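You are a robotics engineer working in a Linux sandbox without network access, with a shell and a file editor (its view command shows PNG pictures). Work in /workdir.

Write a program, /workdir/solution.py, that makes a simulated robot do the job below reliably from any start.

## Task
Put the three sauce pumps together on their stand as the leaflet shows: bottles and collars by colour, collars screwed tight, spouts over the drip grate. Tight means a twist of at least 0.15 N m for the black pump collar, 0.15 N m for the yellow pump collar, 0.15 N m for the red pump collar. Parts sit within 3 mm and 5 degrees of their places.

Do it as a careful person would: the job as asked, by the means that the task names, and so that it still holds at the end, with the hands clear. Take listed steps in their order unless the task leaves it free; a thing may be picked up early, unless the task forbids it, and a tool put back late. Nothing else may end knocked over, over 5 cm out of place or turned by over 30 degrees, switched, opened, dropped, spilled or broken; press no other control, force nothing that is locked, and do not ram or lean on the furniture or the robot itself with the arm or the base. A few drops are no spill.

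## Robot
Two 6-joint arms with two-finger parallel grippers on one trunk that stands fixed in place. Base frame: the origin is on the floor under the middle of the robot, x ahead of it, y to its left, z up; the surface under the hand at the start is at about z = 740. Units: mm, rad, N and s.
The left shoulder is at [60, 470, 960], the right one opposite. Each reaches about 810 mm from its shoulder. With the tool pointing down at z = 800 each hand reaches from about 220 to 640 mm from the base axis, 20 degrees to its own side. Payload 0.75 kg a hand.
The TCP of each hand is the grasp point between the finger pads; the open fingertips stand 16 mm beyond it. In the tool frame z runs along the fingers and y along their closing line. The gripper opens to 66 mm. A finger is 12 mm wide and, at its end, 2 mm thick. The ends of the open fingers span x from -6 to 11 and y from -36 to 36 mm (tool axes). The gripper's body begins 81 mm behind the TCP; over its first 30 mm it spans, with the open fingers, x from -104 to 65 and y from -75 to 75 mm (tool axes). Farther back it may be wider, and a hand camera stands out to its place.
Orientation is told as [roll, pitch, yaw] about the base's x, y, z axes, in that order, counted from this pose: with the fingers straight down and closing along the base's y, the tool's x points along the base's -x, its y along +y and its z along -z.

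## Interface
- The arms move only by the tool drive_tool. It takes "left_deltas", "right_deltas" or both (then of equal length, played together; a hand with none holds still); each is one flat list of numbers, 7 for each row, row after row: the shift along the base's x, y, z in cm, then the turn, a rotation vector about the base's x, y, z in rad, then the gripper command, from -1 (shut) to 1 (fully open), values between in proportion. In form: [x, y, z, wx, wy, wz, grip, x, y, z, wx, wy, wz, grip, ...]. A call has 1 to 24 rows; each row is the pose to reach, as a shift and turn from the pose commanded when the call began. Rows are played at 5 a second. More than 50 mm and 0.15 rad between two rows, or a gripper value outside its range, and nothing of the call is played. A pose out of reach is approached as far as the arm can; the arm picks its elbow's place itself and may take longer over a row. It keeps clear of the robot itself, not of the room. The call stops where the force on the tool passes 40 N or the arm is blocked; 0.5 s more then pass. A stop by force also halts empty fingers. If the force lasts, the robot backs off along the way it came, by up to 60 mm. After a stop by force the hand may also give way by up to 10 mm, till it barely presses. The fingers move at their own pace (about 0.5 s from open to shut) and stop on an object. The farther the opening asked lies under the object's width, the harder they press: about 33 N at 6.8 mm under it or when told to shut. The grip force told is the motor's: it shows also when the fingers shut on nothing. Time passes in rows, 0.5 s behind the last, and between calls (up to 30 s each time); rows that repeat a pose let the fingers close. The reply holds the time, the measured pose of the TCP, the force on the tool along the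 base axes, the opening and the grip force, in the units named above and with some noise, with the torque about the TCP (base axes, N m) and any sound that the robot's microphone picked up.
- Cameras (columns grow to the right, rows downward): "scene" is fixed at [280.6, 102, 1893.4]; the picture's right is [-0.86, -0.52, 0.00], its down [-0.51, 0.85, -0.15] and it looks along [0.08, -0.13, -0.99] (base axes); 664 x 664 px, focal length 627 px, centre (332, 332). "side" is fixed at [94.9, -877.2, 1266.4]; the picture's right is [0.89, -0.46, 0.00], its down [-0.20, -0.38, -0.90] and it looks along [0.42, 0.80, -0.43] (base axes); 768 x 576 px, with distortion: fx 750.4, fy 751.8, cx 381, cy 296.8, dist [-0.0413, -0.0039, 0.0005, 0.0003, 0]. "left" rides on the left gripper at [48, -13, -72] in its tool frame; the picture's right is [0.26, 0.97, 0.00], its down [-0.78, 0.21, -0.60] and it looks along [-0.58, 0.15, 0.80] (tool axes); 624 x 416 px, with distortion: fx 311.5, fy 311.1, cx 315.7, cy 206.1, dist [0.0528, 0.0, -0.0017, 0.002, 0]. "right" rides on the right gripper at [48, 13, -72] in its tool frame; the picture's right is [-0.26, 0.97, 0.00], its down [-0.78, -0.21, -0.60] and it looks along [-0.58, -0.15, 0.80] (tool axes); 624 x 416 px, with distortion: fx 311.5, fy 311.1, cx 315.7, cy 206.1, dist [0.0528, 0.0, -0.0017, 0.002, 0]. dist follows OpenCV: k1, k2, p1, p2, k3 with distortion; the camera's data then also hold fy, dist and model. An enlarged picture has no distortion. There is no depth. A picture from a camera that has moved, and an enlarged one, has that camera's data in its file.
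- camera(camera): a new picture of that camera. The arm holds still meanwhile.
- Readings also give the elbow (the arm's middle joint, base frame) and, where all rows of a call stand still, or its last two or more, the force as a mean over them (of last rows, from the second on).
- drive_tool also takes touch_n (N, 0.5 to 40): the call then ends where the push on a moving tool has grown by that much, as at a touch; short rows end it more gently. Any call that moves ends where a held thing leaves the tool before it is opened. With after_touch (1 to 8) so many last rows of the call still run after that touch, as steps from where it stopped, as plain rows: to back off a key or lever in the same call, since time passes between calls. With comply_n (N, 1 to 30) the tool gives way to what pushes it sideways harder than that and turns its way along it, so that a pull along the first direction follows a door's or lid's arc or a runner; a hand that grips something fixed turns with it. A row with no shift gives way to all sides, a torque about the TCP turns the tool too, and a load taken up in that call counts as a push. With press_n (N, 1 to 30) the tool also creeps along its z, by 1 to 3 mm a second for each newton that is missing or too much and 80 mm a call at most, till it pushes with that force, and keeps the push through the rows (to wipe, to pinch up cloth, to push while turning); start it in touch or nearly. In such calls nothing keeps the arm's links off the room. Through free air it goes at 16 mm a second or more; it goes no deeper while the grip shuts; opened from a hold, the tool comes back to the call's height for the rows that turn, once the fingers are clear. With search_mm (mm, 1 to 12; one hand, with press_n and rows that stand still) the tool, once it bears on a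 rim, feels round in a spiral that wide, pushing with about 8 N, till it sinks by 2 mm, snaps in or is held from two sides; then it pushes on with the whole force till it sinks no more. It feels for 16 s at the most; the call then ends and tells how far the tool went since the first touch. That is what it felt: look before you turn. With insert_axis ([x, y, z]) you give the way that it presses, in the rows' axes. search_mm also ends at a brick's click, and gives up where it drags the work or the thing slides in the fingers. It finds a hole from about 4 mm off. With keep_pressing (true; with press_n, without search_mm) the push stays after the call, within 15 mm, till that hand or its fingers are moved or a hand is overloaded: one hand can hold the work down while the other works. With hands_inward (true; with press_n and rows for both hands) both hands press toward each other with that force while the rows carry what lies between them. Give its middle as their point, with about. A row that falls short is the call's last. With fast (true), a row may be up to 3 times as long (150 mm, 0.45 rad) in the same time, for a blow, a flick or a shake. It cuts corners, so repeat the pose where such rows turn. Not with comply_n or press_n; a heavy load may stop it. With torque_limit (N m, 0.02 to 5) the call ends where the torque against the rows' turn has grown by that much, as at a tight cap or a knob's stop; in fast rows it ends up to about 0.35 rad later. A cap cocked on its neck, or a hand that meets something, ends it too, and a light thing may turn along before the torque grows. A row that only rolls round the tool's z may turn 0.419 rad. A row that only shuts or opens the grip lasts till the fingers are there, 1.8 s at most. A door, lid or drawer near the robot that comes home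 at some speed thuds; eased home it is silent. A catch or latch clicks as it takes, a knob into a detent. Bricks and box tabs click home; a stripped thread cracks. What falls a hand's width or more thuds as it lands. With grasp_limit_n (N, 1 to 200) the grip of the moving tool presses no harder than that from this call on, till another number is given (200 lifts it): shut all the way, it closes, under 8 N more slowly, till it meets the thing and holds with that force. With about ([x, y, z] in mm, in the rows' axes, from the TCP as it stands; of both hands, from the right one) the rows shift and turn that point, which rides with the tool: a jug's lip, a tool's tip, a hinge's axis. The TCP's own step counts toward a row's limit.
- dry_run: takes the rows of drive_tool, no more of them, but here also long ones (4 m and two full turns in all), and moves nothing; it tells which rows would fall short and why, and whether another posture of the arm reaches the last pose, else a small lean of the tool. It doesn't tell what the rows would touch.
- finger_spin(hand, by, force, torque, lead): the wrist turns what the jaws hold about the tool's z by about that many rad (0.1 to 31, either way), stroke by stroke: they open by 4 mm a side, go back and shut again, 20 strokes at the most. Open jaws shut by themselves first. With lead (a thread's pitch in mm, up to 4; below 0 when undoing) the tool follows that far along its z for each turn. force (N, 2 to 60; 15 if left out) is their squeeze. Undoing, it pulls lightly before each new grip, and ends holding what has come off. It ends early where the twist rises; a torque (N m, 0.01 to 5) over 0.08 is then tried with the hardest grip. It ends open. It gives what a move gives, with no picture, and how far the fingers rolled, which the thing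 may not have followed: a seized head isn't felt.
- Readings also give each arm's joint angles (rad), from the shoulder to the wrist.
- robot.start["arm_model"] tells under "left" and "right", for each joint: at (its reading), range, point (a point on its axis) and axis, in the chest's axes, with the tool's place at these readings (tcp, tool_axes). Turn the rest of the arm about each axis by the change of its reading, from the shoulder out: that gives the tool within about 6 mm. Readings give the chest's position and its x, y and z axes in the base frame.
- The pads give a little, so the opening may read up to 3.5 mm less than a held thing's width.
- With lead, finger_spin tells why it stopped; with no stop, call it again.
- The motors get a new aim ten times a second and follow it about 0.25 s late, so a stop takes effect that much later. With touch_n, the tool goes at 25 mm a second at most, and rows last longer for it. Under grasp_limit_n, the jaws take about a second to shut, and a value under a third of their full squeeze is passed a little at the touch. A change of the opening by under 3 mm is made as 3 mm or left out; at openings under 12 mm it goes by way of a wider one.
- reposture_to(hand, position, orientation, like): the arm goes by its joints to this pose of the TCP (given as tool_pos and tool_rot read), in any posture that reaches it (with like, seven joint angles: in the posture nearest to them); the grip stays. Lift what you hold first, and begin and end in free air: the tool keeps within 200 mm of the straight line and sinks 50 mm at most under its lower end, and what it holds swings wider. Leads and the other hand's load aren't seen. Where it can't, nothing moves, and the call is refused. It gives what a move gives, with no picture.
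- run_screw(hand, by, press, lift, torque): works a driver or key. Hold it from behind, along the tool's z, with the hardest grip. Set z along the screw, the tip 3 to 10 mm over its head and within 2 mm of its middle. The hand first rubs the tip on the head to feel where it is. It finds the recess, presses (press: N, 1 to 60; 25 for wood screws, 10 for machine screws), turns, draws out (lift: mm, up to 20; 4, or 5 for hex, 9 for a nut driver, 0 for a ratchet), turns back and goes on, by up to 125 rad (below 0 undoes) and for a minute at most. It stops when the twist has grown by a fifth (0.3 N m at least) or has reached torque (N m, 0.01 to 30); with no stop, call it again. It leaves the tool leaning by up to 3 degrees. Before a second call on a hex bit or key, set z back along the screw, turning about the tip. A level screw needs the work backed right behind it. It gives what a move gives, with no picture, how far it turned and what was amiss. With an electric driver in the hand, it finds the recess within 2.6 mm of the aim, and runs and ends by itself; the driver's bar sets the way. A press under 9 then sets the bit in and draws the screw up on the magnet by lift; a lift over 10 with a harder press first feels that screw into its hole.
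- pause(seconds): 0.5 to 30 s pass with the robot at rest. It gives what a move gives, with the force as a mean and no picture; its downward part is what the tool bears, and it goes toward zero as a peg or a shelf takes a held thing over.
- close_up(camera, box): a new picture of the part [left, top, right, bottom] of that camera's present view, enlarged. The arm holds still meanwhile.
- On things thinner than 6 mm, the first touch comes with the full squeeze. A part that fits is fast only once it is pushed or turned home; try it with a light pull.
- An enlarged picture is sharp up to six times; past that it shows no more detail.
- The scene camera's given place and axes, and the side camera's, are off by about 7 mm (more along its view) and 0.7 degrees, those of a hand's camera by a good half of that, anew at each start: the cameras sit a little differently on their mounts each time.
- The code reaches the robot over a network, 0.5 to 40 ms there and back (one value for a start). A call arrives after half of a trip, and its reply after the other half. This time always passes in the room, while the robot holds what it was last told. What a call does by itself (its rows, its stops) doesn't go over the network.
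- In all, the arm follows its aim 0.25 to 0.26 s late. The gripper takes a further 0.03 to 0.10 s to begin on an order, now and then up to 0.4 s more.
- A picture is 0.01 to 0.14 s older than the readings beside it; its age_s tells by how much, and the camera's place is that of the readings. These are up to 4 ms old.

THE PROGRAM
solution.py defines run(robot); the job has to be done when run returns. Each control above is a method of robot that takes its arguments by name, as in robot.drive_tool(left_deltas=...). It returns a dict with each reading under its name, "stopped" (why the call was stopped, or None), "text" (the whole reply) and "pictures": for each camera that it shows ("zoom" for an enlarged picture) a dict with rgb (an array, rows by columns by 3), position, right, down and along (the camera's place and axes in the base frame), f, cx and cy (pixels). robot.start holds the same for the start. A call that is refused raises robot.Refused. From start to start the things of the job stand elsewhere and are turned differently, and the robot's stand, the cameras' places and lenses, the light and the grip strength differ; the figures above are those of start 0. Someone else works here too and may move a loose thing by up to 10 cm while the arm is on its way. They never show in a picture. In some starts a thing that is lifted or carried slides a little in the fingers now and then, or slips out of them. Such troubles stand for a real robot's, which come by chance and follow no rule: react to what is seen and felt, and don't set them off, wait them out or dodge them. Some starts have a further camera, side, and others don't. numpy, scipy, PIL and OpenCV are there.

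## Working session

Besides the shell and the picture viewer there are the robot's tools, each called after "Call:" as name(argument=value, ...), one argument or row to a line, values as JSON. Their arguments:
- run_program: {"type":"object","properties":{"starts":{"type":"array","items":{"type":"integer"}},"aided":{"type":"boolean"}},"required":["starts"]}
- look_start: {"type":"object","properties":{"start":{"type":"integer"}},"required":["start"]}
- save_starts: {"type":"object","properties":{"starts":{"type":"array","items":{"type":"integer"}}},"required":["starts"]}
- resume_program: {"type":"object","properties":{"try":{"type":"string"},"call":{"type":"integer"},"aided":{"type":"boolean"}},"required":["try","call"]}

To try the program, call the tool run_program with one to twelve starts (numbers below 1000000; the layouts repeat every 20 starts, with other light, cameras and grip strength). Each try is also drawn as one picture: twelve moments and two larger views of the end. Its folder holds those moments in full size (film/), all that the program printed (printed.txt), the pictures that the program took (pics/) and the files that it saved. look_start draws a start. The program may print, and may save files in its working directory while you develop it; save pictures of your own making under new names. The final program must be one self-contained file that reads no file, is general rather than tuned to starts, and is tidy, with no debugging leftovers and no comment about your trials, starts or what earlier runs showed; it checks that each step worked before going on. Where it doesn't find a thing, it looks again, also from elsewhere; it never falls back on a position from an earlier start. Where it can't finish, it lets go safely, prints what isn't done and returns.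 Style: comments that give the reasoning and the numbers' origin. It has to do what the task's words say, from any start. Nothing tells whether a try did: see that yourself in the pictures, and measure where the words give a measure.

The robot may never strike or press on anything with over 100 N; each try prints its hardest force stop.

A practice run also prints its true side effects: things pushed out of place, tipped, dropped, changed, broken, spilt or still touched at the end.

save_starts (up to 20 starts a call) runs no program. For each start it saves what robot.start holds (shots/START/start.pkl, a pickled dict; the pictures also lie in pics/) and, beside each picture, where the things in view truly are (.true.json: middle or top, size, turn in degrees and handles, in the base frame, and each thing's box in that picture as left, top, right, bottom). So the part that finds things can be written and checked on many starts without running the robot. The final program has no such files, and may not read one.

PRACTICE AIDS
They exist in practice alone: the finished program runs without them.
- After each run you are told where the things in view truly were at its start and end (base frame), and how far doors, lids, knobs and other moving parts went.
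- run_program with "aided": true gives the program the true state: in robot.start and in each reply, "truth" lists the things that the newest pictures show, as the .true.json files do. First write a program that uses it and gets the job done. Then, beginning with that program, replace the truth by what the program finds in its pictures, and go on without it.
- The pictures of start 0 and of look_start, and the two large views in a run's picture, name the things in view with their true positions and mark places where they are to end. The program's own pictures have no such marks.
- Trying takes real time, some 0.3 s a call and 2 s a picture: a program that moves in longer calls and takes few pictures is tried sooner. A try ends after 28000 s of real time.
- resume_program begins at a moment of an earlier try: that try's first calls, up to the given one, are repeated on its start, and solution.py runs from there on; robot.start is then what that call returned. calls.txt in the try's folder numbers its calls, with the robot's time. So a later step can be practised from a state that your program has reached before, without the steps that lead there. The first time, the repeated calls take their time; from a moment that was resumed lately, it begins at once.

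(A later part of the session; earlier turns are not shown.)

```bash
cd /workdir && cat src/a_geometry.py src/b_shapes.py src/b_things.py
```

```text
import contextlib
import dataclasses
import functools
import itertools

import cv2
import numpy as np
from scipy.optimize import least_squares
from scipy.spatial import ConvexHull
from scipy.spatial.transform import Rotation

cv2.setNumThreads(1)

# ---------------------------------------------------------------------------
# Poses are 4 x 4 matrices in the base frame; lengths in mm, angles in rad.
# ---------------------------------------------------------------------------

X, Y, Z = np.eye(3)
DOWN = np.diag([-1.0, 1.0, -1.0])  # the tool's axes at orientation [0, 0, 0]
TABLE = 740.0                      # height of the table top, from the robot's description
rad = np.radians
norm = np.linalg.norm


class Trouble(Exception):
    """A step did not work; the message says what was seen or felt."""


def unit(v):
    v = np.asarray(v, float)
    return v / np.maximum(norm(v, axis=-1, keepdims=True), 1e-12)


def rotation(vector):
    return cv2.Rodrigues(np.asarray(vector, float))[0]


def rotvec(R):
    return Rotation.from_matrix(R).as_rotvec()


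def rx(a):
    c, s = np.cos(a), np.sin(a)
    return np.array([[1, 0, 0], [0, c, -s], [0, s, c]])


def ry(a):
    c, s = np.cos(a), np.sin(a)
    return np.array([[c, 0, s], [0, 1, 0], [-s, 0, c]])


def rz(a):
    c, s = np.cos(a), np.sin(a)
    return np.array([[c, -s, 0], [s, c, 0], [0, 0, 1]])


def pose(p=(0, 0, 0), R=np.eye(3)):
    T = np.eye(4)
    T[:3, :3], T[:3, 3] = R, p
    return T


def inverse(T):
    return pose(-T[:3, :3].T @ T[:3, 3], T[:3, :3].T)


def apply(T, points):
    return np.asarray(points) @ T[:3, :3].T + T[:3, 3]


def shifted(T, by):
    T = T.copy()
    T[..., :3, 3] += by
    return T


def backed(T, distance):
    """A tool pose drawn back along the fingers."""
    return shifted(T, -distance * T[..., :3, 2])


def nudged(T, step):
    """T shifted by step[:3] and turned about its own origin by step[3:] (base axes)."""
    return pose(T[:3, 3] + step[:3], rotation(step[3:]) @ T[:3, :3])


def turn_about(point, R):
    return pose(point - R @ point, R)


def gap(A, B):
    """The step that takes pose A to pose B."""
    return np.r_[B[:3, 3] - A[:3, 3], rotvec(B[:3, :3] @ A[:3, :3].T)]


def frame(z, x):
    """Axes with this z, and with x as near to the given one as can be."""
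    z = unit(z)
    y = unit(np.cross(z, x))
    return np.column_stack([np.cross(y, z), y, z])


def angle(a, b):
    return np.arccos(np.clip(unit(a) @ unit(b), -1, 1))


def heading(v):
    return np.arctan2(v[1], v[0])


def wrap(a, period=2 * np.pi):
    return (a + period / 2) % period - period / 2


# ---------------------------------------------------------------------------
# Kinematics. The lengths and ranges are those of robot.start["arm_model"].
# Joint vectors leave out the fixed third reading, and the left arm's mirrored
# joints are negated, so that one set of formulas serves both arms.
# ---------------------------------------------------------------------------

SIDE = {"left": 1, "right": -1}
MIRROR = {"left": np.array([-1, 1, 1, -1, 1, -1]), "right": np.ones(6)}
SHOULDER = {hand: np.array([60.0, 470.0 * s, 960.0]) for hand, s in SIDE.items()}
UPPER_ARM = np.array([59.55, 0.0, 300.0])
FOREARM, HAND = 300.0, 199.8
LOWEST = np.array([-3.054, -1.815, 0.035, -3.054, -1.833, -3.054])
HIGHEST = np.array([3.054, 1.222, 3.107, 3.054, 2.199, 3.054])
WRIST_TO_TOOL = ry(np.pi / 2)


def links(base, q):
    """The poses of the forearm (at the elbow, x along it) and of the tool, for a shoulder at base."""
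    R = rz(q[0]) @ ry(q[1])
    forearm = pose(base + R @ UPPER_ARM, R @ ry(q[2] - np.pi / 2))
    R = forearm[:3, :3] @ rx(q[3]) @ ry(q[4]) @ rx(q[5])
    return forearm, pose(apply(forearm, X * FOREARM) + R[:, 0] * HAND, R @ WRIST_TO_TOOL)


def forward(base, q):
    return links(base, q)[1]


def posture(base, T):
    """The joint vectors, elbow up and wrist bent down, for tool poses; NaN out of reach."""
    wrist = T[..., :3, 3] - T[..., :3, 2] * HAND - base
    out, span, upper = norm(wrist[..., :2], axis=-1), norm(wrist, axis=-1), norm(UPPER_ARM)
    span = np.where((span > 60) & (span < upper + FOREARM - 1), span, np.nan)
    rise = np.arctan2(wrist[..., 2], out) + np.arccos((upper**2 + span**2 - FOREARM**2) / (2 * upper * span))
    pitch = np.arctan2(upper * np.sin(rise) - wrist[..., 2], out - upper * np.cos(rise))
    waist, shoulder = np.arctan2(wrist[..., 1], wrist[..., 0]), np.arctan2(UPPER_ARM[2], UPPER_ARM[0]) - rise
    along = np.stack([np.cos(waist) * np.cos(pitch), np.sin(waist) * np.cos(pitch), -np.sin(pitch)], -1)
    across = np.stack([-np.sin(waist), np.cos(waist), 0 * waist], -1)
    M = np.stack([along, across, np.cross(along, across)], -2) @ T[..., :3, :3] @ WRIST_TO_TOOL.T
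    return np.stack([waist, shoulder, pitch - shoulder + np.pi / 2, np.arctan2(M[..., 1, 0], -M[..., 2, 0]),
                     np.arccos(np.clip(M[..., 0, 0], -1, 1)), np.arctan2(M[..., 0, 1], M[..., 0, 2])], -1)


def posture_near(base, T, like):
    return like + wrap(posture(base, T) - like)


def jacobian(q, point=(0, 0, 0)):
    """How a point of the tool shifts, and how the tool turns, with each joint."""
    T = forward(0, q) @ pose(point)
    return np.column_stack([gap(T, forward(0, q + 1e-5 * d) @ pose(point)) / 1e-5 for d in np.eye(6)])


def workable(q, spare=0.08):
    """Inside the ranges, and clear of the stretched elbow and of the straight wrist,
    where small moves of the tool need large ones of the joints."""
    return (np.all((q > LOWEST + spare) & (q < HIGHEST - spare), -1)
            & (q[..., 2] > 0.36 + spare) & (q[..., 4] > 0.17 + spare))


def strain(q):
    """A cost that grows toward those bounds, and with a twisted wrist."""
    twists = np.abs(q[..., [3, 5]])
    cost = (3 * np.maximum(0.85 - q[..., 2], 0) + 3 * np.maximum(0.6 - q[..., 4], 0)
            + 2 * np.maximum(twists - 2.5, 0).sum(-1) + twists @ [0.1, 0.03])
    return np.where(workable(q, 0.12), cost, np.inf)


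# ---------------------------------------------------------------------------
# Shapes: unions of convex solids, with the rims of holes drawn on as marks.
# One description serves for fitting to pictures and for keeping clear.
# ---------------------------------------------------------------------------

def ring(z, radius, half=(0, 0), at=(0, 0)):
    """A circle at the height z; with half sizes, a rectangle with corners of that radius."""
    turn = np.linspace(0, np.pi / 2, 5 if any(half) else 9)
    quarter = np.column_stack([np.cos(turn), np.sin(turn)]) * radius + np.maximum(np.subtract(half, radius), 0)
    flat = np.vstack([quarter, quarter[::-1] * [-1, 1], -quarter, quarter[::-1] * [1, -1]]) + at
    return np.column_stack([flat, np.full(len(flat), float(z))])


def lathe(*profile):
    """The points of a round solid, from pairs of height and radius."""
    return np.vstack([ring(z, radius) for z, radius in profile])


def slab(low, high, half, corner, at=(0, 0)):
    return np.vstack([ring(z, corner, half, at) for z in (low, high)])


def block(xs, ys, zs):
    return np.array(list(itertools.product(xs, ys, zs)), float)


def rod(a, b, radius):
    along = np.subtract(b, a)
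    return apply(pose(a, frame(along, X)), lathe((0, radius), (norm(along), radius)))


class Shape:
    def __init__(self, solids, marks=(), coil=None, blur=0.15):
        """coil is the centre line and the radius of a wire, drawn in place of the solids.
        blur is how far (mm) highlights and rounded edges move the outline in a picture."""
        self.blur = blur
        self.hulls = [ConvexHull(points) for points in solids]
        self.corners = np.vstack([hull.points[hull.vertices] for hull in self.hulls])
        self.middle, self.half = (self.corners.min(0) + self.corners.max(0)) / 2, np.ptp(self.corners, axis=0) / 2
        self.radius = norm(self.corners - self.middle, axis=1).max()
        planes = [np.unique(np.round(hull.equations, 5), axis=0) for hull in self.hulls]
        self.planes, self.firsts = np.vstack(planes), np.cumsum([0] + [len(p) for p in planes[:-1]])
        # An edge is its two ends and the normals of its two faces. Marks get opposite normals,
        # which makes them count from every side.
        edges = [[a, b, Z, -Z] for loop in marks for a, b in zip(loop, np.roll(loop, -1, 0))]
        self.wire = coil[1] if coil else 0.0
        if coil:
            edges += [[a, b, Z, -Z] for a, b in zip(coil[0], coil[0][1:])]
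        for hull in [] if coil else self.hulls:
            normals = hull.equations[:, :3]
            for (i, k), j in np.ndenumerate(hull.neighbors):
                if i < j and normals[i] @ normals[j] < 0.9999:
                    edges.append([*hull.points[np.delete(hull.simplices[i], k)], normals[i], normals[j]])
        self.edges = np.array(edges)
        self.sharp = (self.edges[:, 2] * self.edges[:, 3]).sum(1) < np.cos(rad(50))

    def skin(self):
        """Points on the surface, 2.5 mm apart (farther on large things)."""
        step = max(2.5, self.radius / 28)
        triangles = np.vstack([hull.points[hull.simplices] for hull in self.hulls])
        area = norm(np.cross(triangles[:, 1] - triangles[:, 0], triangles[:, 2] - triangles[:, 0]), axis=1) / 2
        chance = np.random.default_rng(0)
        count = int(6 * area.sum() / step**2)
        points = np.einsum("nk,nkd->nd", chance.dirichlet([1, 1, 1], count),
                           triangles[chance.choice(len(area), count, p=area / area.sum())])
        rims = self.edges[self.sharp]
        points = np.vstack([self.corners, *np.linspace(rims[:, 0], rims[:, 1], 60), points])
        return points[np.unique(np.floor(points / step), axis=0, return_index=True)[1]]

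    def core(self):
        """A few points well inside."""
        chance = np.random.default_rng(0)
        points = self.middle + self.half * chance.uniform(-1, 1, (4000, 3))
        depth = self.distance(points)
        return points[depth < 0.3 * depth.min()][:24]

    def distance(self, points):
        """How far these points lie outside (negative: inside); too small off the corners."""
        heights = points @ self.planes[:, :3].T + self.planes[:, 3]
        return np.maximum.reduceat(heights, self.firsts, axis=-1).min(-1)

    def hides(self, eye, points, grown=-0.3):
        """Whether the solids, grown by so much, stand between the eye and each point."""
        rate = (points - eye) @ self.planes[:, :3].T
        at = (grown - self.planes[:, :3] @ eye - self.planes[:, 3]) / np.where(rate == 0, 1e-9, rate)
        enter = np.maximum.reduceat(np.where(rate < 0, at, 0), self.firsts, axis=1)
        leave = np.minimum.reduceat(np.where(rate < 0, 1, at), self.firsts, axis=1)
        return (enter < np.minimum(leave, 1)).any(1)

    def showing(self, eye):
        """The running length, as seen from there, of the edges that face the eye or bound the shape."""
        a, b, first, second = self.edges.transpose(1, 0, 2)
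        sight = unit(eye - a)
        facing = (first * sight).sum(1) > 0, (second * sight).sum(1) > 0
        return np.cumsum(norm(np.cross(b - a, sight), axis=1) * ((facing[0] != facing[1]) | (self.sharp & facing[0])))

    def outline(self, eye, count):
        """Points and directions of the edges that show from there, evenly spread as seen."""
        a, b, ends = self.edges[:, 0], self.edges[:, 1], self.showing(eye)
        at = (np.arange(count) + 0.5) * ends[-1] / count
        which = np.searchsorted(ends, at)
        starts = np.r_[0, ends][which]
        along = (b - a)[which]
        points = a[which] + along * ((at - starts) / (ends[which] - starts))[:, None]
        if self.wire:
            return points + self.wire * unit(np.cross(along, eye - points)) * (-1) ** np.arange(count)[:, None], unit(along)
        seen = ~self.hides(eye, points)
        return points[seen], unit(along[seen])


def clearance(moving, obstacles, enough=10.0, floor=TABLE):
    """The least gap between two lists of shapes with poses, or to the table; at most enough."""
    least = enough
    for shape, T in moving:
        least = min(least, (shape.corners @ T[2, :3]).min() + T[2, 3] - floor)
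        back = inverse(T)
        for other, place in obstacles:
            into = back @ place
            pairs = (shape, other, into), (other, shape, inverse(into))
            if all(np.all(np.abs(apply(M, b.middle) - a.middle) < a.half + np.abs(M[:3, :3]) @ b.half + least) for a, b, M in pairs):
                for a, b, M in pairs:
                    points = apply(M, b.skin)
                    points = points[np.all(np.abs(points - a.middle) < a.half + max(least, 0), axis=1)]
                    least = min(least, a.distance(points).min(initial=least))
    return least


# The hand in its tool frame, as measured in pictures of it: a finger, which tapers to its tip,
# and the slide's housing with the camera, the block opposite that, and the wrist.
TIP = np.array([2.0, 0.0, 16.0])
FINGERS = [Shape([np.vstack([block((-5, 9), (0, 2.5 * s), [16]), block((-24, 31), (7 * s, 31 * s), [-62])])]) for s in (1, -1)]
PALM = Shape([block((-35, 37), (-76, 76), (-112, -62)), block((36, 68), (-28, 28), (-110, -74)),
              block((-112, -35), (-33, 33), (-140, -82)), block((-45, 45), (-40, 40), (-235, -112))])
ARM_TUBE = Shape([block((-30, FOREARM + 30), (-38, 38), (-35, 35))])


def fingers(T, opening):
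    return [(finger, shifted(T, T[:3, 1] * s * opening / 2)) for finger, s in zip(FINGERS, (1, -1))]


def gripper(T, opening):
    return [*fingers(T, opening), (PALM, T)]


# ---------------------------------------------------------------------------
# The things of the job, with the sizes measured in enlarged pictures of them.
# Each has its origin under its middle, and z up as it stands when fitted.
# ---------------------------------------------------------------------------

ROUND = [rz(a) @ Y for a in np.arange(36) * np.pi / 18]  # closing lines across something round


class Kind:
    """symmetry is how often the shape repeats in a turn about z (0: it is round).
    A rest is a direction of the thing that may point up as it lies about; odd rests are rarer.
    The first rests, flat in number, are those on the bare table.
    A grip is a point, the closing lines through it, the width there, how far the fingertips
    go beyond the point, and a cost.
    seat is the height of the fitted thing over the table, mouth how far above that it meets
    the opening that it goes into, and entry how deep it must be in before it is let go.
    The landmark is the part of the shape whose edges are trusted in a close look."""

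    def __init__(self, name, shape, symmetry, rests, odd_rests=(), grips=(), flat=1, seat=0.0, mouth=0.0, entry=0.0, landmark=None):
        self.name, self.shape, self.symmetry, self.rests, self.odd_rests = name, shape, symmetry, rests, odd_rests
        self.landmark = landmark or shape
        self.grips, self.flat, self.seat, self.mouth, self.entry = grips, flat, seat, mouth, entry

    def grasps(self):
        """The tool's poses in the thing's frame, pointed in steps of 10 degrees about each closing
        line, and for each of them the width and the cost. Those are left out in which the
        hand would meet another part of the thing first."""
        poses, numbers, own = [], [], [(self.shape, np.eye(4))] * (self is not STAND)
        for point, lines, width, depth, cost in self.grips:
            for a in np.arange(36) * np.pi / 18:
                for y in lines:
                    R = frame(y, Z if abs(y[2]) < 0.9 else Y)[:, [1, 2, 0]] @ ry(a)
                    T = pose(point + R @ (Z * depth - TIP), R)
                    if self.symmetry or y is lines[0]:
                        free = clearance(gripper(T, width + 1), own, 0, -np.inf) >= 0
                    if free:
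                        poses.append(T)
                        numbers.append((width, cost))
        return np.array(poses), *np.transpose(numbers)

    def turns(self, free=False):
        """The turns about z that leave it as it is; if free, any."""
        count = 18 if free or not self.symmetry else self.symmetry
        turns = np.array([pose(R=rz(2 * np.pi * k / count)) for k in range(count)])
        if self.shape.wire:  # a spring may also go in end for end
            return np.vstack([turns, turns @ pose(2 * self.shape.middle, rx(np.pi))])
        return turns


def leaning(*degrees):
    return [ry(rad(d)) @ Z for d in degrees]


POCKETS = {"black": (-85, 28.5), "yellow": (0, 28.5), "red": (85, 28.5)}  # as on the leaflet and the labels
PLATE, BLOCK_TOP, GUTTER_Y, NECK_TOP = 6.0, 34.0, -43.5, 108.0
PITCH, THREAD = 3.0, 6.0  # a collar laid on its neck goes down 6 mm in two turns

# The plate and the gutter's frame are bright metal, whose highlights shift their edges.
_block = slab(PLATE, BLOCK_TOP, (128, 37), 5, (0, 28.5))
_pockets = [ring(BLOCK_TOP, 4.7, (28, 28), at) for at in POCKETS.values()]
STAND = Kind("stand", Shape([block((-130, 130), (-67, 67), (0, PLATE)), _block], _pockets + [ring(10, 0.1, (113, 20), (0, GUTTER_Y))]),
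             1, [Z], grips=[((x, 28.5, 24), [X, -X], 29, 4, 0) for x in (-42.5, 42.5)], landmark=Shape([_block], _pockets))

GUTTER = Kind("gutter", Shape([np.vstack([ring(0, 2, (110.1, 17.1)), slab(1, 16, (111, 18), 3), ring(17, 2, (110.1, 17.1))])],
                              [ring(17, 1.5, (108.4, 15.4))], blur=0.4), 2, [Z], [Y],
              [((0, 0, 13), [Y, -Y], 36, 3.5, 0), ((0, 0, 8.5), [Z, -Z], 17, 2, 1)], seat=PLATE, mouth=4, entry=3.5)

GRATE = Kind("grate", Shape([slab(0, 3, (107, 14), 3), slab(3, 21, (12, 4), 1.2)],
                            [ring(3, 6, at=(28 * k, 0)) for k in (-3, -2, -1, 1, 2, 3)]), 2, [Z], [(0, 0.87, -0.5)],
             [((0, 0, 13), [Y, -Y], 8, 5, 0)], seat=PLATE + 12, mouth=5, entry=3)

BOTTLE = Kind("bottle", Shape(
    [np.vstack([ring(0, 6.5, (25, 25)), slab(2.5, 81.5, (27.5, 27.5), 8), ring(84.5, 8, (22, 22))]),
     lathe((82, 14.5), (102, 14.5))], [ring(102, 10.75)]), 4, [Z, X],
    [rz(a) @ up for up in leaning(10) for a in np.arange(8) * np.pi / 4] + leaning(84, 96),
    [((0, 0, 68), [X, Y, -X, -Y], 55, 6, 0), ((0, 0, 94), ROUND, 29, 5, 0.6)], flat=2, seat=PLATE, mouth=28, entry=26)

BARREL = Kind("barrel", Shape([lathe((0, 4), (50, 4)), lathe((50, 4), (56, 10), (90, 10)), lathe((90, 13.5), (93, 13.5))],
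                              [ring(93, 6.65)]), 0, leaning(86, 0, 55, 120), leaning(25, 40, 70, 103, 135, 150, 180),
              [((0, 0, z), ROUND, 20, 4.5, (76 - z) / 30) for z in (66, 71, 76)] + [((0, 0, 91.5), ROUND, 27, 7, 0.5)],
              seat=NECK_TOP - 90, mouth=90, entry=55)

_turns = np.linspace(0, 7 * 2 * np.pi, 170)
SPRING = Kind("spring", Shape([lathe((0, 6), (22, 6))], coil=(
    np.column_stack([5.4 * np.cos(_turns), 5.4 * np.sin(_turns), np.linspace(0.6, 21.4, len(_turns))]), 0.6)), 0, [Z, X],
    leaning(45), [((0, 0, z), ROUND, 12, depth, cost) for z in (5.5, 16.5) for depth, cost in ((3.5, 0), (1, 0.4))],
    flat=2, seat=NECK_TOP + 3 - 33, mouth=33, entry=5,
    landmark=Shape([lathe((0, 5.4), (0.6, 6), (21.4, 6), (22, 5.4))], [ring(0, 4.7), ring(22, 4.7)], blur=0.3))

COLLAR = Kind("collar", Shape([lathe((0, 18.6), (17, 18.6)), lathe((17, 9.7), (24, 9.7))],
                              [ring(24, 6.5), ring(0, 15)]), 0, [Z], [X, -Z, *leaning(15)],
              [((0, 0, 10), ROUND, 37.2, 5, 0)], seat=NECK_TOP + 3 - 14, mouth=14, entry=3)

HEAD = Kind("head", Shape(  # the spout points along -y, as it does on the stand
    [lathe((0, 4.8), (1.2, 6), (45.3, 6)), lathe((45.3, 11.8), (46.5, 13), (58.8, 13), (60, 11.8)),
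     rod((0, -10, 52.3), (0, -62, 52.3), 3.4), rod((0, -62, 52.3), (0, -69.4, 43.4), 3.4)], blur=0.25), 1,
    [(1, 0.15, 0.15), (-1, 0.15, 0.15), Z],
    [d for d in itertools.product((-1, 0, 1), repeat=3) if any(d)],
    [((0, 0, 53), [X, -X], 26, 5, 0)] + [((0, 0, z), ROUND, 12, 3.5, 0.3 + (34 - z) / 30) for z in (22, 26, 30, 34)],
    flat=2, seat=SPRING.seat + 22, mouth=21, entry=6)

BOARD = Kind("board", Shape([slab(0, 8, (160, 135), 14.5)]), 2, [Z])

_rails = ((90, 15, 38, 4.3), (20, 15, 30, 6.4), (-109, 12.5, 12, 6.4))  # x, half width, top, holes' radius
RACK = Kind("rack", Shape(
    [slab(0, 8, (160, 135), 14.5)] + [block((x - w, x + w), (-119, 119), (8, top)) for x, w, top, _ in _rails],
    [ring(top, r, at=(x, y)) for x, _, top, r in _rails for y in (-85, 0, 85)]), 1, [Z])

# An A3 sheet that leans back at 60 degrees on a prop; the origin is the middle of its foot.
LEAFLET = Kind("leaflet", Shape([np.vstack([block((0, 220), (-220, 220), [0]), block([149], (-220, 220), [257])])]), 1, [Z])
```

```bash
cd /workdir && cat src/c_vision.py
```

```text
# ---------------------------------------------------------------------------
# Pictures, and fitting shapes to their edges
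# ---------------------------------------------------------------------------

BINS = 8  # edges are told apart by their direction, in steps of 22.5 degrees

# By brightness, green over red and blue over green, each 1 for the table. The bounds lie
# between the values that the things show in light and in shade.
TINTS = {"yellow": lambda r, gr, bg: (bg < 0.38) & (gr > 0.62),
         "red": lambda r, gr, bg: gr < 0.47,
         "black": lambda r, gr, bg: (r < 0.42) & (gr > 0.83) & (bg > 0.75),
         "wood": lambda r, gr, bg: (gr > 0.6) & (gr < 0.87) & (bg > 0.45) & (bg < 0.83),
         "grey": lambda r, gr, bg: (r > 0.3) & (gr > 0.87) & (bg > 0.82),
         "any": lambda r, gr, bg: r > 0}


class Picture:
    """A picture without distortion, and the pose of its camera (x right, y down, z along)."""

    def __init__(self, rgb, focal, centre, T, blockers=()):
        self.rgb, self.focal, self.centre, self.T = rgb, focal, np.asarray(centre, float), T
        self.size = np.array(rgb.shape[1::-1])
        self.blockers = list(blockers)  # shapes and poses of the grippers when it was taken
        self.known = []                 # shapes and poses whose own edges are accounted for,
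        self.covered = []               # and those that account for all edges within them
        self.white = None               # the table's colour as this camera shows it

    @classmethod
    def of(cls, shot, T, blockers=()):
        # The robot counts from the corner of the first pixel, the arrays from its middle.
        return cls(np.ascontiguousarray(shot["rgb"], np.uint8), shot["f"], [shot["cx"] - 0.5, shot["cy"] - 0.5], T, blockers)

    @property
    def eye(self):
        return self.T[:3, 3]

    def pixels(self, points):
        p = (np.asarray(points) - self.eye) @ self.T[:3, :3]
        return p[..., :2] / np.maximum(p[..., 2:], 1e-3) * self.focal + self.centre

    def rays(self, pixels):
        d = (np.asarray(pixels, float) - self.centre) / self.focal
        return np.concatenate([d, np.ones_like(d[..., :1])], -1) @ self.T[:3, :3].T

    def on_plane(self, pixels, point, normal=Z):
        d = self.rays(pixels)
        return self.eye + d * ((point - self.eye) @ normal / (d @ normal))[..., None]

    def scale(self, point):
        """Pixels per mm at that point."""
        return self.focal / max((point - self.eye) @ self.T[:3, 2], 1.0)

    def inside(self, pixels, border=0):
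        return np.all((pixels >= border) & (pixels <= self.size - 1 - border), -1)

    def box(self, point=None, half=None):
        """The box for an enlargement about a point. Past six times it would show nothing more."""
        if point is None:
            return [0, 0, *self.size.tolist()]
        reach = np.clip(half * self.scale(point) / self.size[1], 1 / 12, 1 / 2) * self.size
        middle = np.clip(self.pixels(point) + 0.5, reach, self.size - reach)
        return np.r_[middle - reach, middle + reach].tolist()

    def around(self, point, half):
        """The part that shows half (mm) to all sides of a point."""
        corners = self.pixels(point + half * unit(block((-1, 0, 1), (-1, 0, 1), (-1, 0, 1))) @ self.T[:3, :3].T)
        low = np.clip(corners.min(0), 0, self.size - 16).astype(int)
        high = np.clip(corners.max(0), low + 16, self.size).astype(int)
        part = Picture(self.rgb[low[1]:high[1], low[0]:high[0]], self.focal, self.centre - low, self.T, self.blockers)
        part.known, part.covered, part.white = self.known, self.covered, self.white
        return part

    def tinted(self, tint, pixels):
        """Whether these pixels have that tint, judged by their ratios to the table's colour."""
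        at = np.clip(pixels + 0.5, 0, self.size - 1).astype(int)
        r, g, b = np.moveaxis((self.soft[at[..., 1], at[..., 0]] + 4) / self.white, -1, 0)
        return TINTS[tint](r, g / r, b / g)

    def soft(self):
        return cv2.GaussianBlur(self.rgb.astype(np.float32), (0, 0), 1.0)

    def edges(self):
        """Strength (in units of the grain) and direction of the steepest change of colour.
        The logarithm makes edges in shadow count as much as those in the light, and taking
        off the surroundings' mean leaves out soft shadows and the wood's figure."""
        level = np.log(self.soft + 25)
        gx, gy = cv2.Sobel(level, -1, 1, 0, scale=1 / 8), cv2.Sobel(level, -1, 0, 1, scale=1 / 8)
        xx, yy, xy = (cv2.transform(a * b, np.full((1, 3), 1 / 3)) for a, b in ((gx, gx), (gy, gy), (gx, gy)))
        strength = np.sqrt((xx + yy) / 2 + np.hypot((xx - yy) / 2, xy))
        grain = 1.4 * np.percentile(strength[::3, ::3], 25) + 0.001
        strength = np.maximum(strength - 0.7 * cv2.GaussianBlur(strength, (0, 0), 2.5), 0) / grain
        return strength, np.arctan2(2 * xy, xx - yy) / 2

    def nearest(self):
        """For each direction, how many quarter pixels it is to the next such edge."""
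        strength, turn = self.edges
        parts = [np.int16(np.minimum(strength, 200) * 100 * f(turn)) for f in (np.cos, np.sin)]
        thin = cv2.Canny(*parts, 130, 260, L2gradient=True) > 0
        for shape, T in self.known:
            middle = apply(T, shape.middle)
            if self.inside(self.pixels(middle), -shape.radius * self.scale(middle)):
                points, normals = self.outline(shape, T, count=int(25 * shape.radius))
                wide = 1.3 * self.scale(middle)
                u, v = np.clip(self.pixels(points)[:, None, None] + 0.5 + normals[:, None, None] * np.arange(-wide, wide, 0.7)[:, None]
                               + normals[:, None, None, ::-1] * [1, -1] * np.linspace(-wide, wide, 5)[:, None, None],
                               0, self.size - 1).astype(int).T
                along = np.abs(np.cos(turn[v, u]) * normals[:, 0] + np.sin(turn[v, u]) * normals[:, 1]) > 0.9
                thin[v[along], u[along]] = False
        cover = np.zeros(thin.shape, np.uint8)
        for shape, T in self.covered:
            for hull in shape.hulls:
                rim = cv2.convexHull(np.int32(self.pixels(apply(T, hull.points)) + 0.5))
                cv2.polylines(cv2.fillConvexPoly(cover, rim, 1), [rim], True, 1, int(2 * self.scale(T[:3, 3])) + 1)
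        thin &= cover == 0
        lower = np.floor(turn * (BINS / np.pi)).astype(np.int8) % BINS
        return np.array([cv2.convertScaleAbs(cv2.distanceTransform(
            np.uint8(~(thin & ((lower == k) | (lower == (k - 1) % BINS)))), cv2.DIST_L2, 3), alpha=4) for k in range(BINS)])

    def visible(self, shape, T, others, count):
        """Those of so many edge points (base frame) that show, and the edges' normals in the picture."""
        points, along = shape.outline(apply(inverse(T), self.eye), count)
        points, along = apply(T, points), along @ T[:3, :3].T
        seen = self.inside(self.pixels(points), 3)
        seen[seen] = ~hidden(points[seen], self.eye, [*self.blockers, *others])
        points, along = points[seen], along[seen]
        return points, unit(self.pixels(points + 0.1 * along) - self.pixels(points))[:, ::-1] * [1, -1]

    def outline(self, shape, T, others=(), count=240):
        """The same, with more points where little of the shape shows."""
        points, normals = self.visible(shape, T, others, count)
        if 0 < len(points) < 0.35 * count:
            return self.visible(shape, T, others, int(count * min(0.45 * count / len(points), 5)))
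        return points, normals

    def move(self, M):
        """Correct the pose of the camera, and so of the fingers beside it."""
        self.T, self.blockers = M @ self.T, [(shape, M @ T) for shape, T in self.blockers]

    def agreement(self, shape, T, others=()):
        """The share of the visible outline that lies on edges, beyond what would by chance."""
        points, normals = self.outline(shape, T, others, 300)
        if len(points) < 50:
            return 0.0
        scale = self.scale(apply(T, shape.middle))
        aside = np.array([0, -3.5, -2, 2, 3.5])[:, None, None] * max(scale, 2)
        at = np.clip(self.pixels(points) + aside * normals + 0.5, 0, self.size - 1).astype(int)
        near = self.nearest[direction_bins(normals), at[..., 1], at[..., 0]] / 4
        on = np.exp(-0.5 * (near / np.hypot(1.1, 0.3 * scale)) ** 2).mean(1)
        return on[0] - 0.6 * on[1:].mean()

    def evidence(self, shape, T, others=()):
        """The agreement, weighted so that of two poses the one that explains more edges wins."""
        length = len(self.visible(shape, T, others, 300)[0]) / 300 * shape.showing(apply(inverse(T), self.eye))[-1]
        return self.agreement(shape, T, others) * min(length / shape.radius / 9, 1.5) ** 0.4

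    def offsets(self, pixels, normals, reach):
        """How far along each normal the most telling edge within reach lies, and how clear it is."""
        steps = np.arange(-np.ceil(reach) - 2, np.ceil(reach) + 3)
        at = (pixels[:, None] + normals[:, None] * steps[:, None]).astype(np.float32)
        sideways = (normals[:, None, ::-1] * [1.5, -1.5]).astype(np.float32)
        colours = sum(cv2.remap(self.soft, at + k * sideways, None, cv2.INTER_LINEAR, borderMode=cv2.BORDER_REPLICATE)
                      for k in (-1, 0, 1))
        change = norm(colours[:, 2:] - colours[:, :-2], axis=-1)
        strength, turn = (cv2.remap(layer, at[:, 2:-2], None, cv2.INTER_NEAREST) for layer in self.edges)
        agree = np.abs(np.cos(turn) * normals[:, :1] + np.sin(turn) * normals[:, 1:]) > 0.88
        tops = (change[:, 1:-1] >= change[:, 2:]) & (change[:, 1:-1] > change[:, :-2]) & agree & (strength > 0.7)
        clear = tops * strength / (strength + 1.5)
        exact = steps[2:-2] + peak(change[:, :-2], change[:, 1:-1], change[:, 2:])
        best = np.arange(len(pixels)), (clear * np.exp(-2 * np.minimum((exact / reach) ** 2, 20))).argmax(1)
        return np.where(clear[best] > 0, exact[best], 0), clear[best]


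def hidden(points, eye, others):
    """Which points these shapes hide from the eye, with a margin for their own uncertainty."""
    sight, behind = unit(points - eye), np.zeros(len(points), bool)
    for shape, T in others:
        near = ~behind & (norm(np.cross(sight, apply(T, shape.middle) - eye), axis=1) < shape.radius)
        if near.any():
            back = inverse(T)
            behind[near] = shape.hides(apply(back, eye), apply(back, points[near] - 2 * sight[near]), 0.5)
    return behind


def peak(before, at, after):
    """Where a parabola through three neighbouring values has its top."""
    return 0.5 * (before - after) / np.minimum(before - 2 * at + after, -1e-9)


def told_pose(shot):
    """The camera's pose as the robot tells it."""
    u, _, vt = np.linalg.svd(np.column_stack([shot["right"], shot["down"], shot["along"]]))
    return pose(shot["position"], u @ vt)


def freedom(shift, turn, axes=np.eye(3)):
    """The spread of a pose: so many mm along, and so many rad about, each of these axes."""
    spread = np.zeros((6, 6))
    spread[:3, :3], spread[3:, 3:] = axes * shift, axes * turn
    return spread


def stepped(shape, T, step):
    """T shifted, and turned about the shape's middle."""
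    middle, R = apply(T, shape.middle), rotation(step[3:])
    return pose(middle + step[:3] + R @ (T[:3, 3] - middle), R @ T[:3, :3])


def direction_bins(normals):
    return np.round(np.arctan2(normals[:, 1], normals[:, 0]) * (BINS / np.pi)).astype(int) % BINS


def search(shape, T, pictures, spread, others=()):
    """A swarm of poses about T closes in on the one whose outline lies best on the edges,
    while the distance at which an edge still counts shrinks. It is given in units of the spread."""
    chance = np.random.default_rng(1)
    middle = apply(T, shape.middle)
    width = max(norm(spread[:3], axis=1).max(), 0.6 * shape.radius * norm(spread[3:], axis=1).max())
    swarm, lead = chance.normal(size=(700, 6)), np.zeros(6)
    swarm[0] = 0
    for generation, slack in enumerate(np.geomspace(max(width / 3, 0.8), 0.5, 9)):
        if generation % 3 == 0:
            best = stepped(shape, T, spread @ lead)
            views = [(picture, *picture.outline(shape, best, others, 110)) for picture in pictures]
            unturn = T @ inverse(best)
        steps = swarm @ spread.T
        turns = Rotation.from_rotvec(steps[:, 3:]).as_matrix()
        total, counted = 0, 1e-9
        for picture, points, normals in views:
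            moved = (apply(unturn, points) - middle) @ turns.transpose(0, 2, 1) + (middle + steps[:, None, :3])
            at = np.clip(picture.pixels(moved) + 0.5, 0, picture.size - 1).astype(int)
            worth = np.exp(-0.5 * (np.arange(256) / 4 / min(np.hypot(slack * picture.scale(middle), 0.8), 25)) ** 2)
            total = total + worth[picture.nearest[direction_bins(normals), at[..., 1], at[..., 0]]].sum(1)
            counted += len(points)
        leaders = swarm[np.argsort(0.004 * (swarm**2).sum(1) - total / counted)[:30]]
        lead = leaders[0]
        a, b, c = leaders[np.int_(30 * chance.random((3, 260)) ** 1.5)]
        swarm = np.vstack([leaders, a + 0.6 * (b - c) * chance.random((260, 1))
                           + chance.normal(size=(260, 6)) * chance.random((260, 1)) * 2 * slack / width])
    return lead


def polish(shape, origin, pictures, spread, others=(), reaches=(1.5, 1.0, 0.7, 0.5, 0.4), doubt=0.0, lead=np.zeros(6)):
    """Least squares on the edges' exact places. Each picture may be off sideways by about doubt
    (mm), and is moved to agree."""
    T, x = stepped(shape, origin, spread @ lead), np.r_[lead, np.zeros(2 * len(pictures))]
    for reach in reaches:
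        middle = apply(T, shape.middle)
        normal, right = np.eye(len(x)), -x
        for k, picture in enumerate(pictures):
            points, normals = picture.outline(shape, T, others, 400)
            if len(points) < 12:
                continue
            scale = picture.scale(middle)
            pixels, window = picture.pixels(points), np.hypot(reach * scale, 1.5)
            offsets, clear = picture.offsets(pixels, normals, window)
            slope = np.column_stack([((picture.pixels(points + 0.01 * d) - pixels) * normals).sum(1) for d in np.eye(3)]) * 100
            J = np.zeros((len(points), len(x)))
            J[:, :6] = np.hstack([slope, np.cross(points - middle, slope)]) @ spread
            J[:, 6 + 2 * k:8 + 2 * k] = -doubt * slope @ picture.T[:3, :2]
            close = 1 / (1 + (2 * offsets / window) ** 2) ** 2
            # Neighbouring points err together: a picture counts as 30 independent ones,
            # each good to a third of a pixel and to the shape's own blur.
            weight = clear * close * (30 / 400) / (0.33**2 + (shape.blur * scale) ** 2)
            normal, right = normal + J.T @ (J * weight[:, None]), right + J.T @ (weight * offsets)
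        step = np.linalg.solve(normal, right)
        x = x + step
        T = stepped(shape, origin, spread @ x[:6])
        for picture, off in zip(pictures, step[6:].reshape(-1, 2)):
            picture.move(pose(picture.T[:3, :2] @ off * doubt))
    return T


def fit(shape, T, pictures, spread, others=(), doubt=0.0):
    """The pose near T in which the shape best fits the pictures."""
    reach = shape.radius + 2 * norm(spread[:3], axis=1).max() + 8
    pictures = [picture.around(apply(T, shape.middle), reach) for picture in pictures]
    return polish(shape, T, pictures, spread, others, doubt=doubt, lead=search(shape, T, pictures, spread, others))


def from_above(pictures, low, high, scale):
    """What pictures from one eye show of a rectangle of the table, as one picture looking
    straight down, in which a flat thing has the same size everywhere."""
    eye, size = pictures[0].eye, np.int_(np.subtract(high, low)[::-1] * scale)
    view = Picture(np.zeros((size[1], size[0], 3), np.uint8), scale * (eye[2] - TABLE), scale * (high - eye[:2])[::-1],
                   pose(eye, frame(-Z, -Y)), pictures[0].blockers)
    for picture in pictures:
        corners = np.float32([[0, 0], [1, 0], [1, 1], [0, 1]]) * picture.size * 0.2 + picture.size * 0.4
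        H = cv2.getPerspectiveTransform(np.float32(corners), np.float32(view.pixels(eye + picture.rays(corners))))
        shrink = picture.scale(np.r_[np.add(low, high) / 2, TABLE]) / scale
        source = cv2.GaussianBlur(picture.rgb, (0, 0), 0.4 * shrink) if shrink > 1.5 else picture.rgb
        covered = cv2.warpPerspective(np.ones(source.shape[:2], np.uint8), H, size, flags=cv2.INTER_NEAREST) > 0
        view.rgb[covered] = cv2.warpPerspective(source, H, size, flags=cv2.INTER_CUBIC, borderMode=cv2.BORDER_REPLICATE)[covered]
    colours = view.rgb[::5, ::5].reshape(-1, 3)
    view.white = np.median(colours[colours[:, 2] >= np.percentile(colours[colours[:, 0] > 0, 2], 65)], 0) + 4.0
    return view


def resting(kind, up, at, step, all_round=False):
    """The kind's poses on the table with its middle at a place, turned in steps of this angle
    (all round, or until they look the same again)."""
    R = frame(up, Y if abs(unit(up)[1]) < 0.9 else X).T
    middle = np.r_[at, TABLE - ((kind.shape.corners - kind.shape.middle) @ R[2]).min()]
    period = 2 * np.pi / (kind.symmetry or 1e9) if abs(R[2, 2]) > 0.999 and not all_round else 2 * np.pi
    return [pose(middle - rz(yaw) @ R @ kind.shape.middle, rz(yaw) @ R)
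            for yaw in np.linspace(0, period, 1 + int(period / step), endpoint=False)]


def spot(view, kind, tint, rests, at, half, count):
    """For each rest, the likeliest poses of a kind within half (mm) of a place in a view from
    above, with their scores: its outline is slid over the edges in steps of 2 mm."""
    centre = np.r_[at, TABLE]
    scale = view.scale(centre)
    cells, spare = int(half / 2), int(kind.shape.radius * 0.65) + 6
    grid = np.arange(-cells - spare, cells + spare + 1) * 2.0
    part = view.around(centre, grid[-1])
    u, v = np.clip(np.int_(part.pixels(centre)[:, None] + grid * scale + 0.5), 0, part.size[:, None] - 1)
    worth = np.uint8(250 * np.exp(-0.5 * (np.arange(256) / 4 / scale / 1.6) ** 2))
    # In a tangle of edges anything fits, so part of what fits by chance is taken off.
    maps = [np.int16(m) - 0.6 * cv2.GaussianBlur(m, (0, 0), 3.5) for m in worth[part.nearest[:, v[:, None], u]]]
    off_colour = ~part.tinted(tint, np.stack(np.meshgrid(u, v), -1))
    if off_colour.mean() > 0.999:
        return []
    windows = np.lib.stride_tricks.sliding_window_view(np.int16([*maps, off_colour]), (2 * cells + 1,) * 2, (1, 2))
    origin, found = view.pixels(centre), []

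    def cells_of(pixels):
        return np.clip(np.round((pixels - origin) / scale / 2).astype(int) + spare, 0, 2 * spare).T[::-1]

    for rest in rests:
        poses = resting(kind, rest, at, 4.5 / kind.shape.radius)
        best, which = np.full(windows.shape[-2:], -1.0), np.zeros(windows.shape[-2:], int)
        for k, T in enumerate(poses):
            points, along = kind.shape.outline(apply(inverse(T), view.eye), 64 if kind.shape.radius < 100 else 110)
            pixels, ahead = view.pixels(apply(T, [points, points + 0.1 * along]))
            bins = direction_bins((ahead - pixels)[:, ::-1] * [1, -1])
            score = windows[(bins, *cells_of(pixels))].sum(0, dtype=np.int16) / (250 * len(points))
            if tint != "any":
                score -= 0.5 * windows[(BINS, *cells_of(view.pixels(apply(T, kind.shape.core))))].mean(0)
            which[score > best], best = k, np.maximum(best, score)
        rows, columns = np.nonzero(best == cv2.dilate(best, np.ones((7, 7))))
        for k in np.argsort(-best[rows, columns])[:count]:
            T = poses[which[rows[k], columns[k]]]
            middle = apply(T, kind.shape.middle)
            moved = view.on_plane(view.pixels(middle) + 2 * scale * (np.array([columns[k], rows[k]]) - cells), middle)
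            found.append((best[rows[k], columns[k]], shifted(T, moved - middle)))
    return found
```

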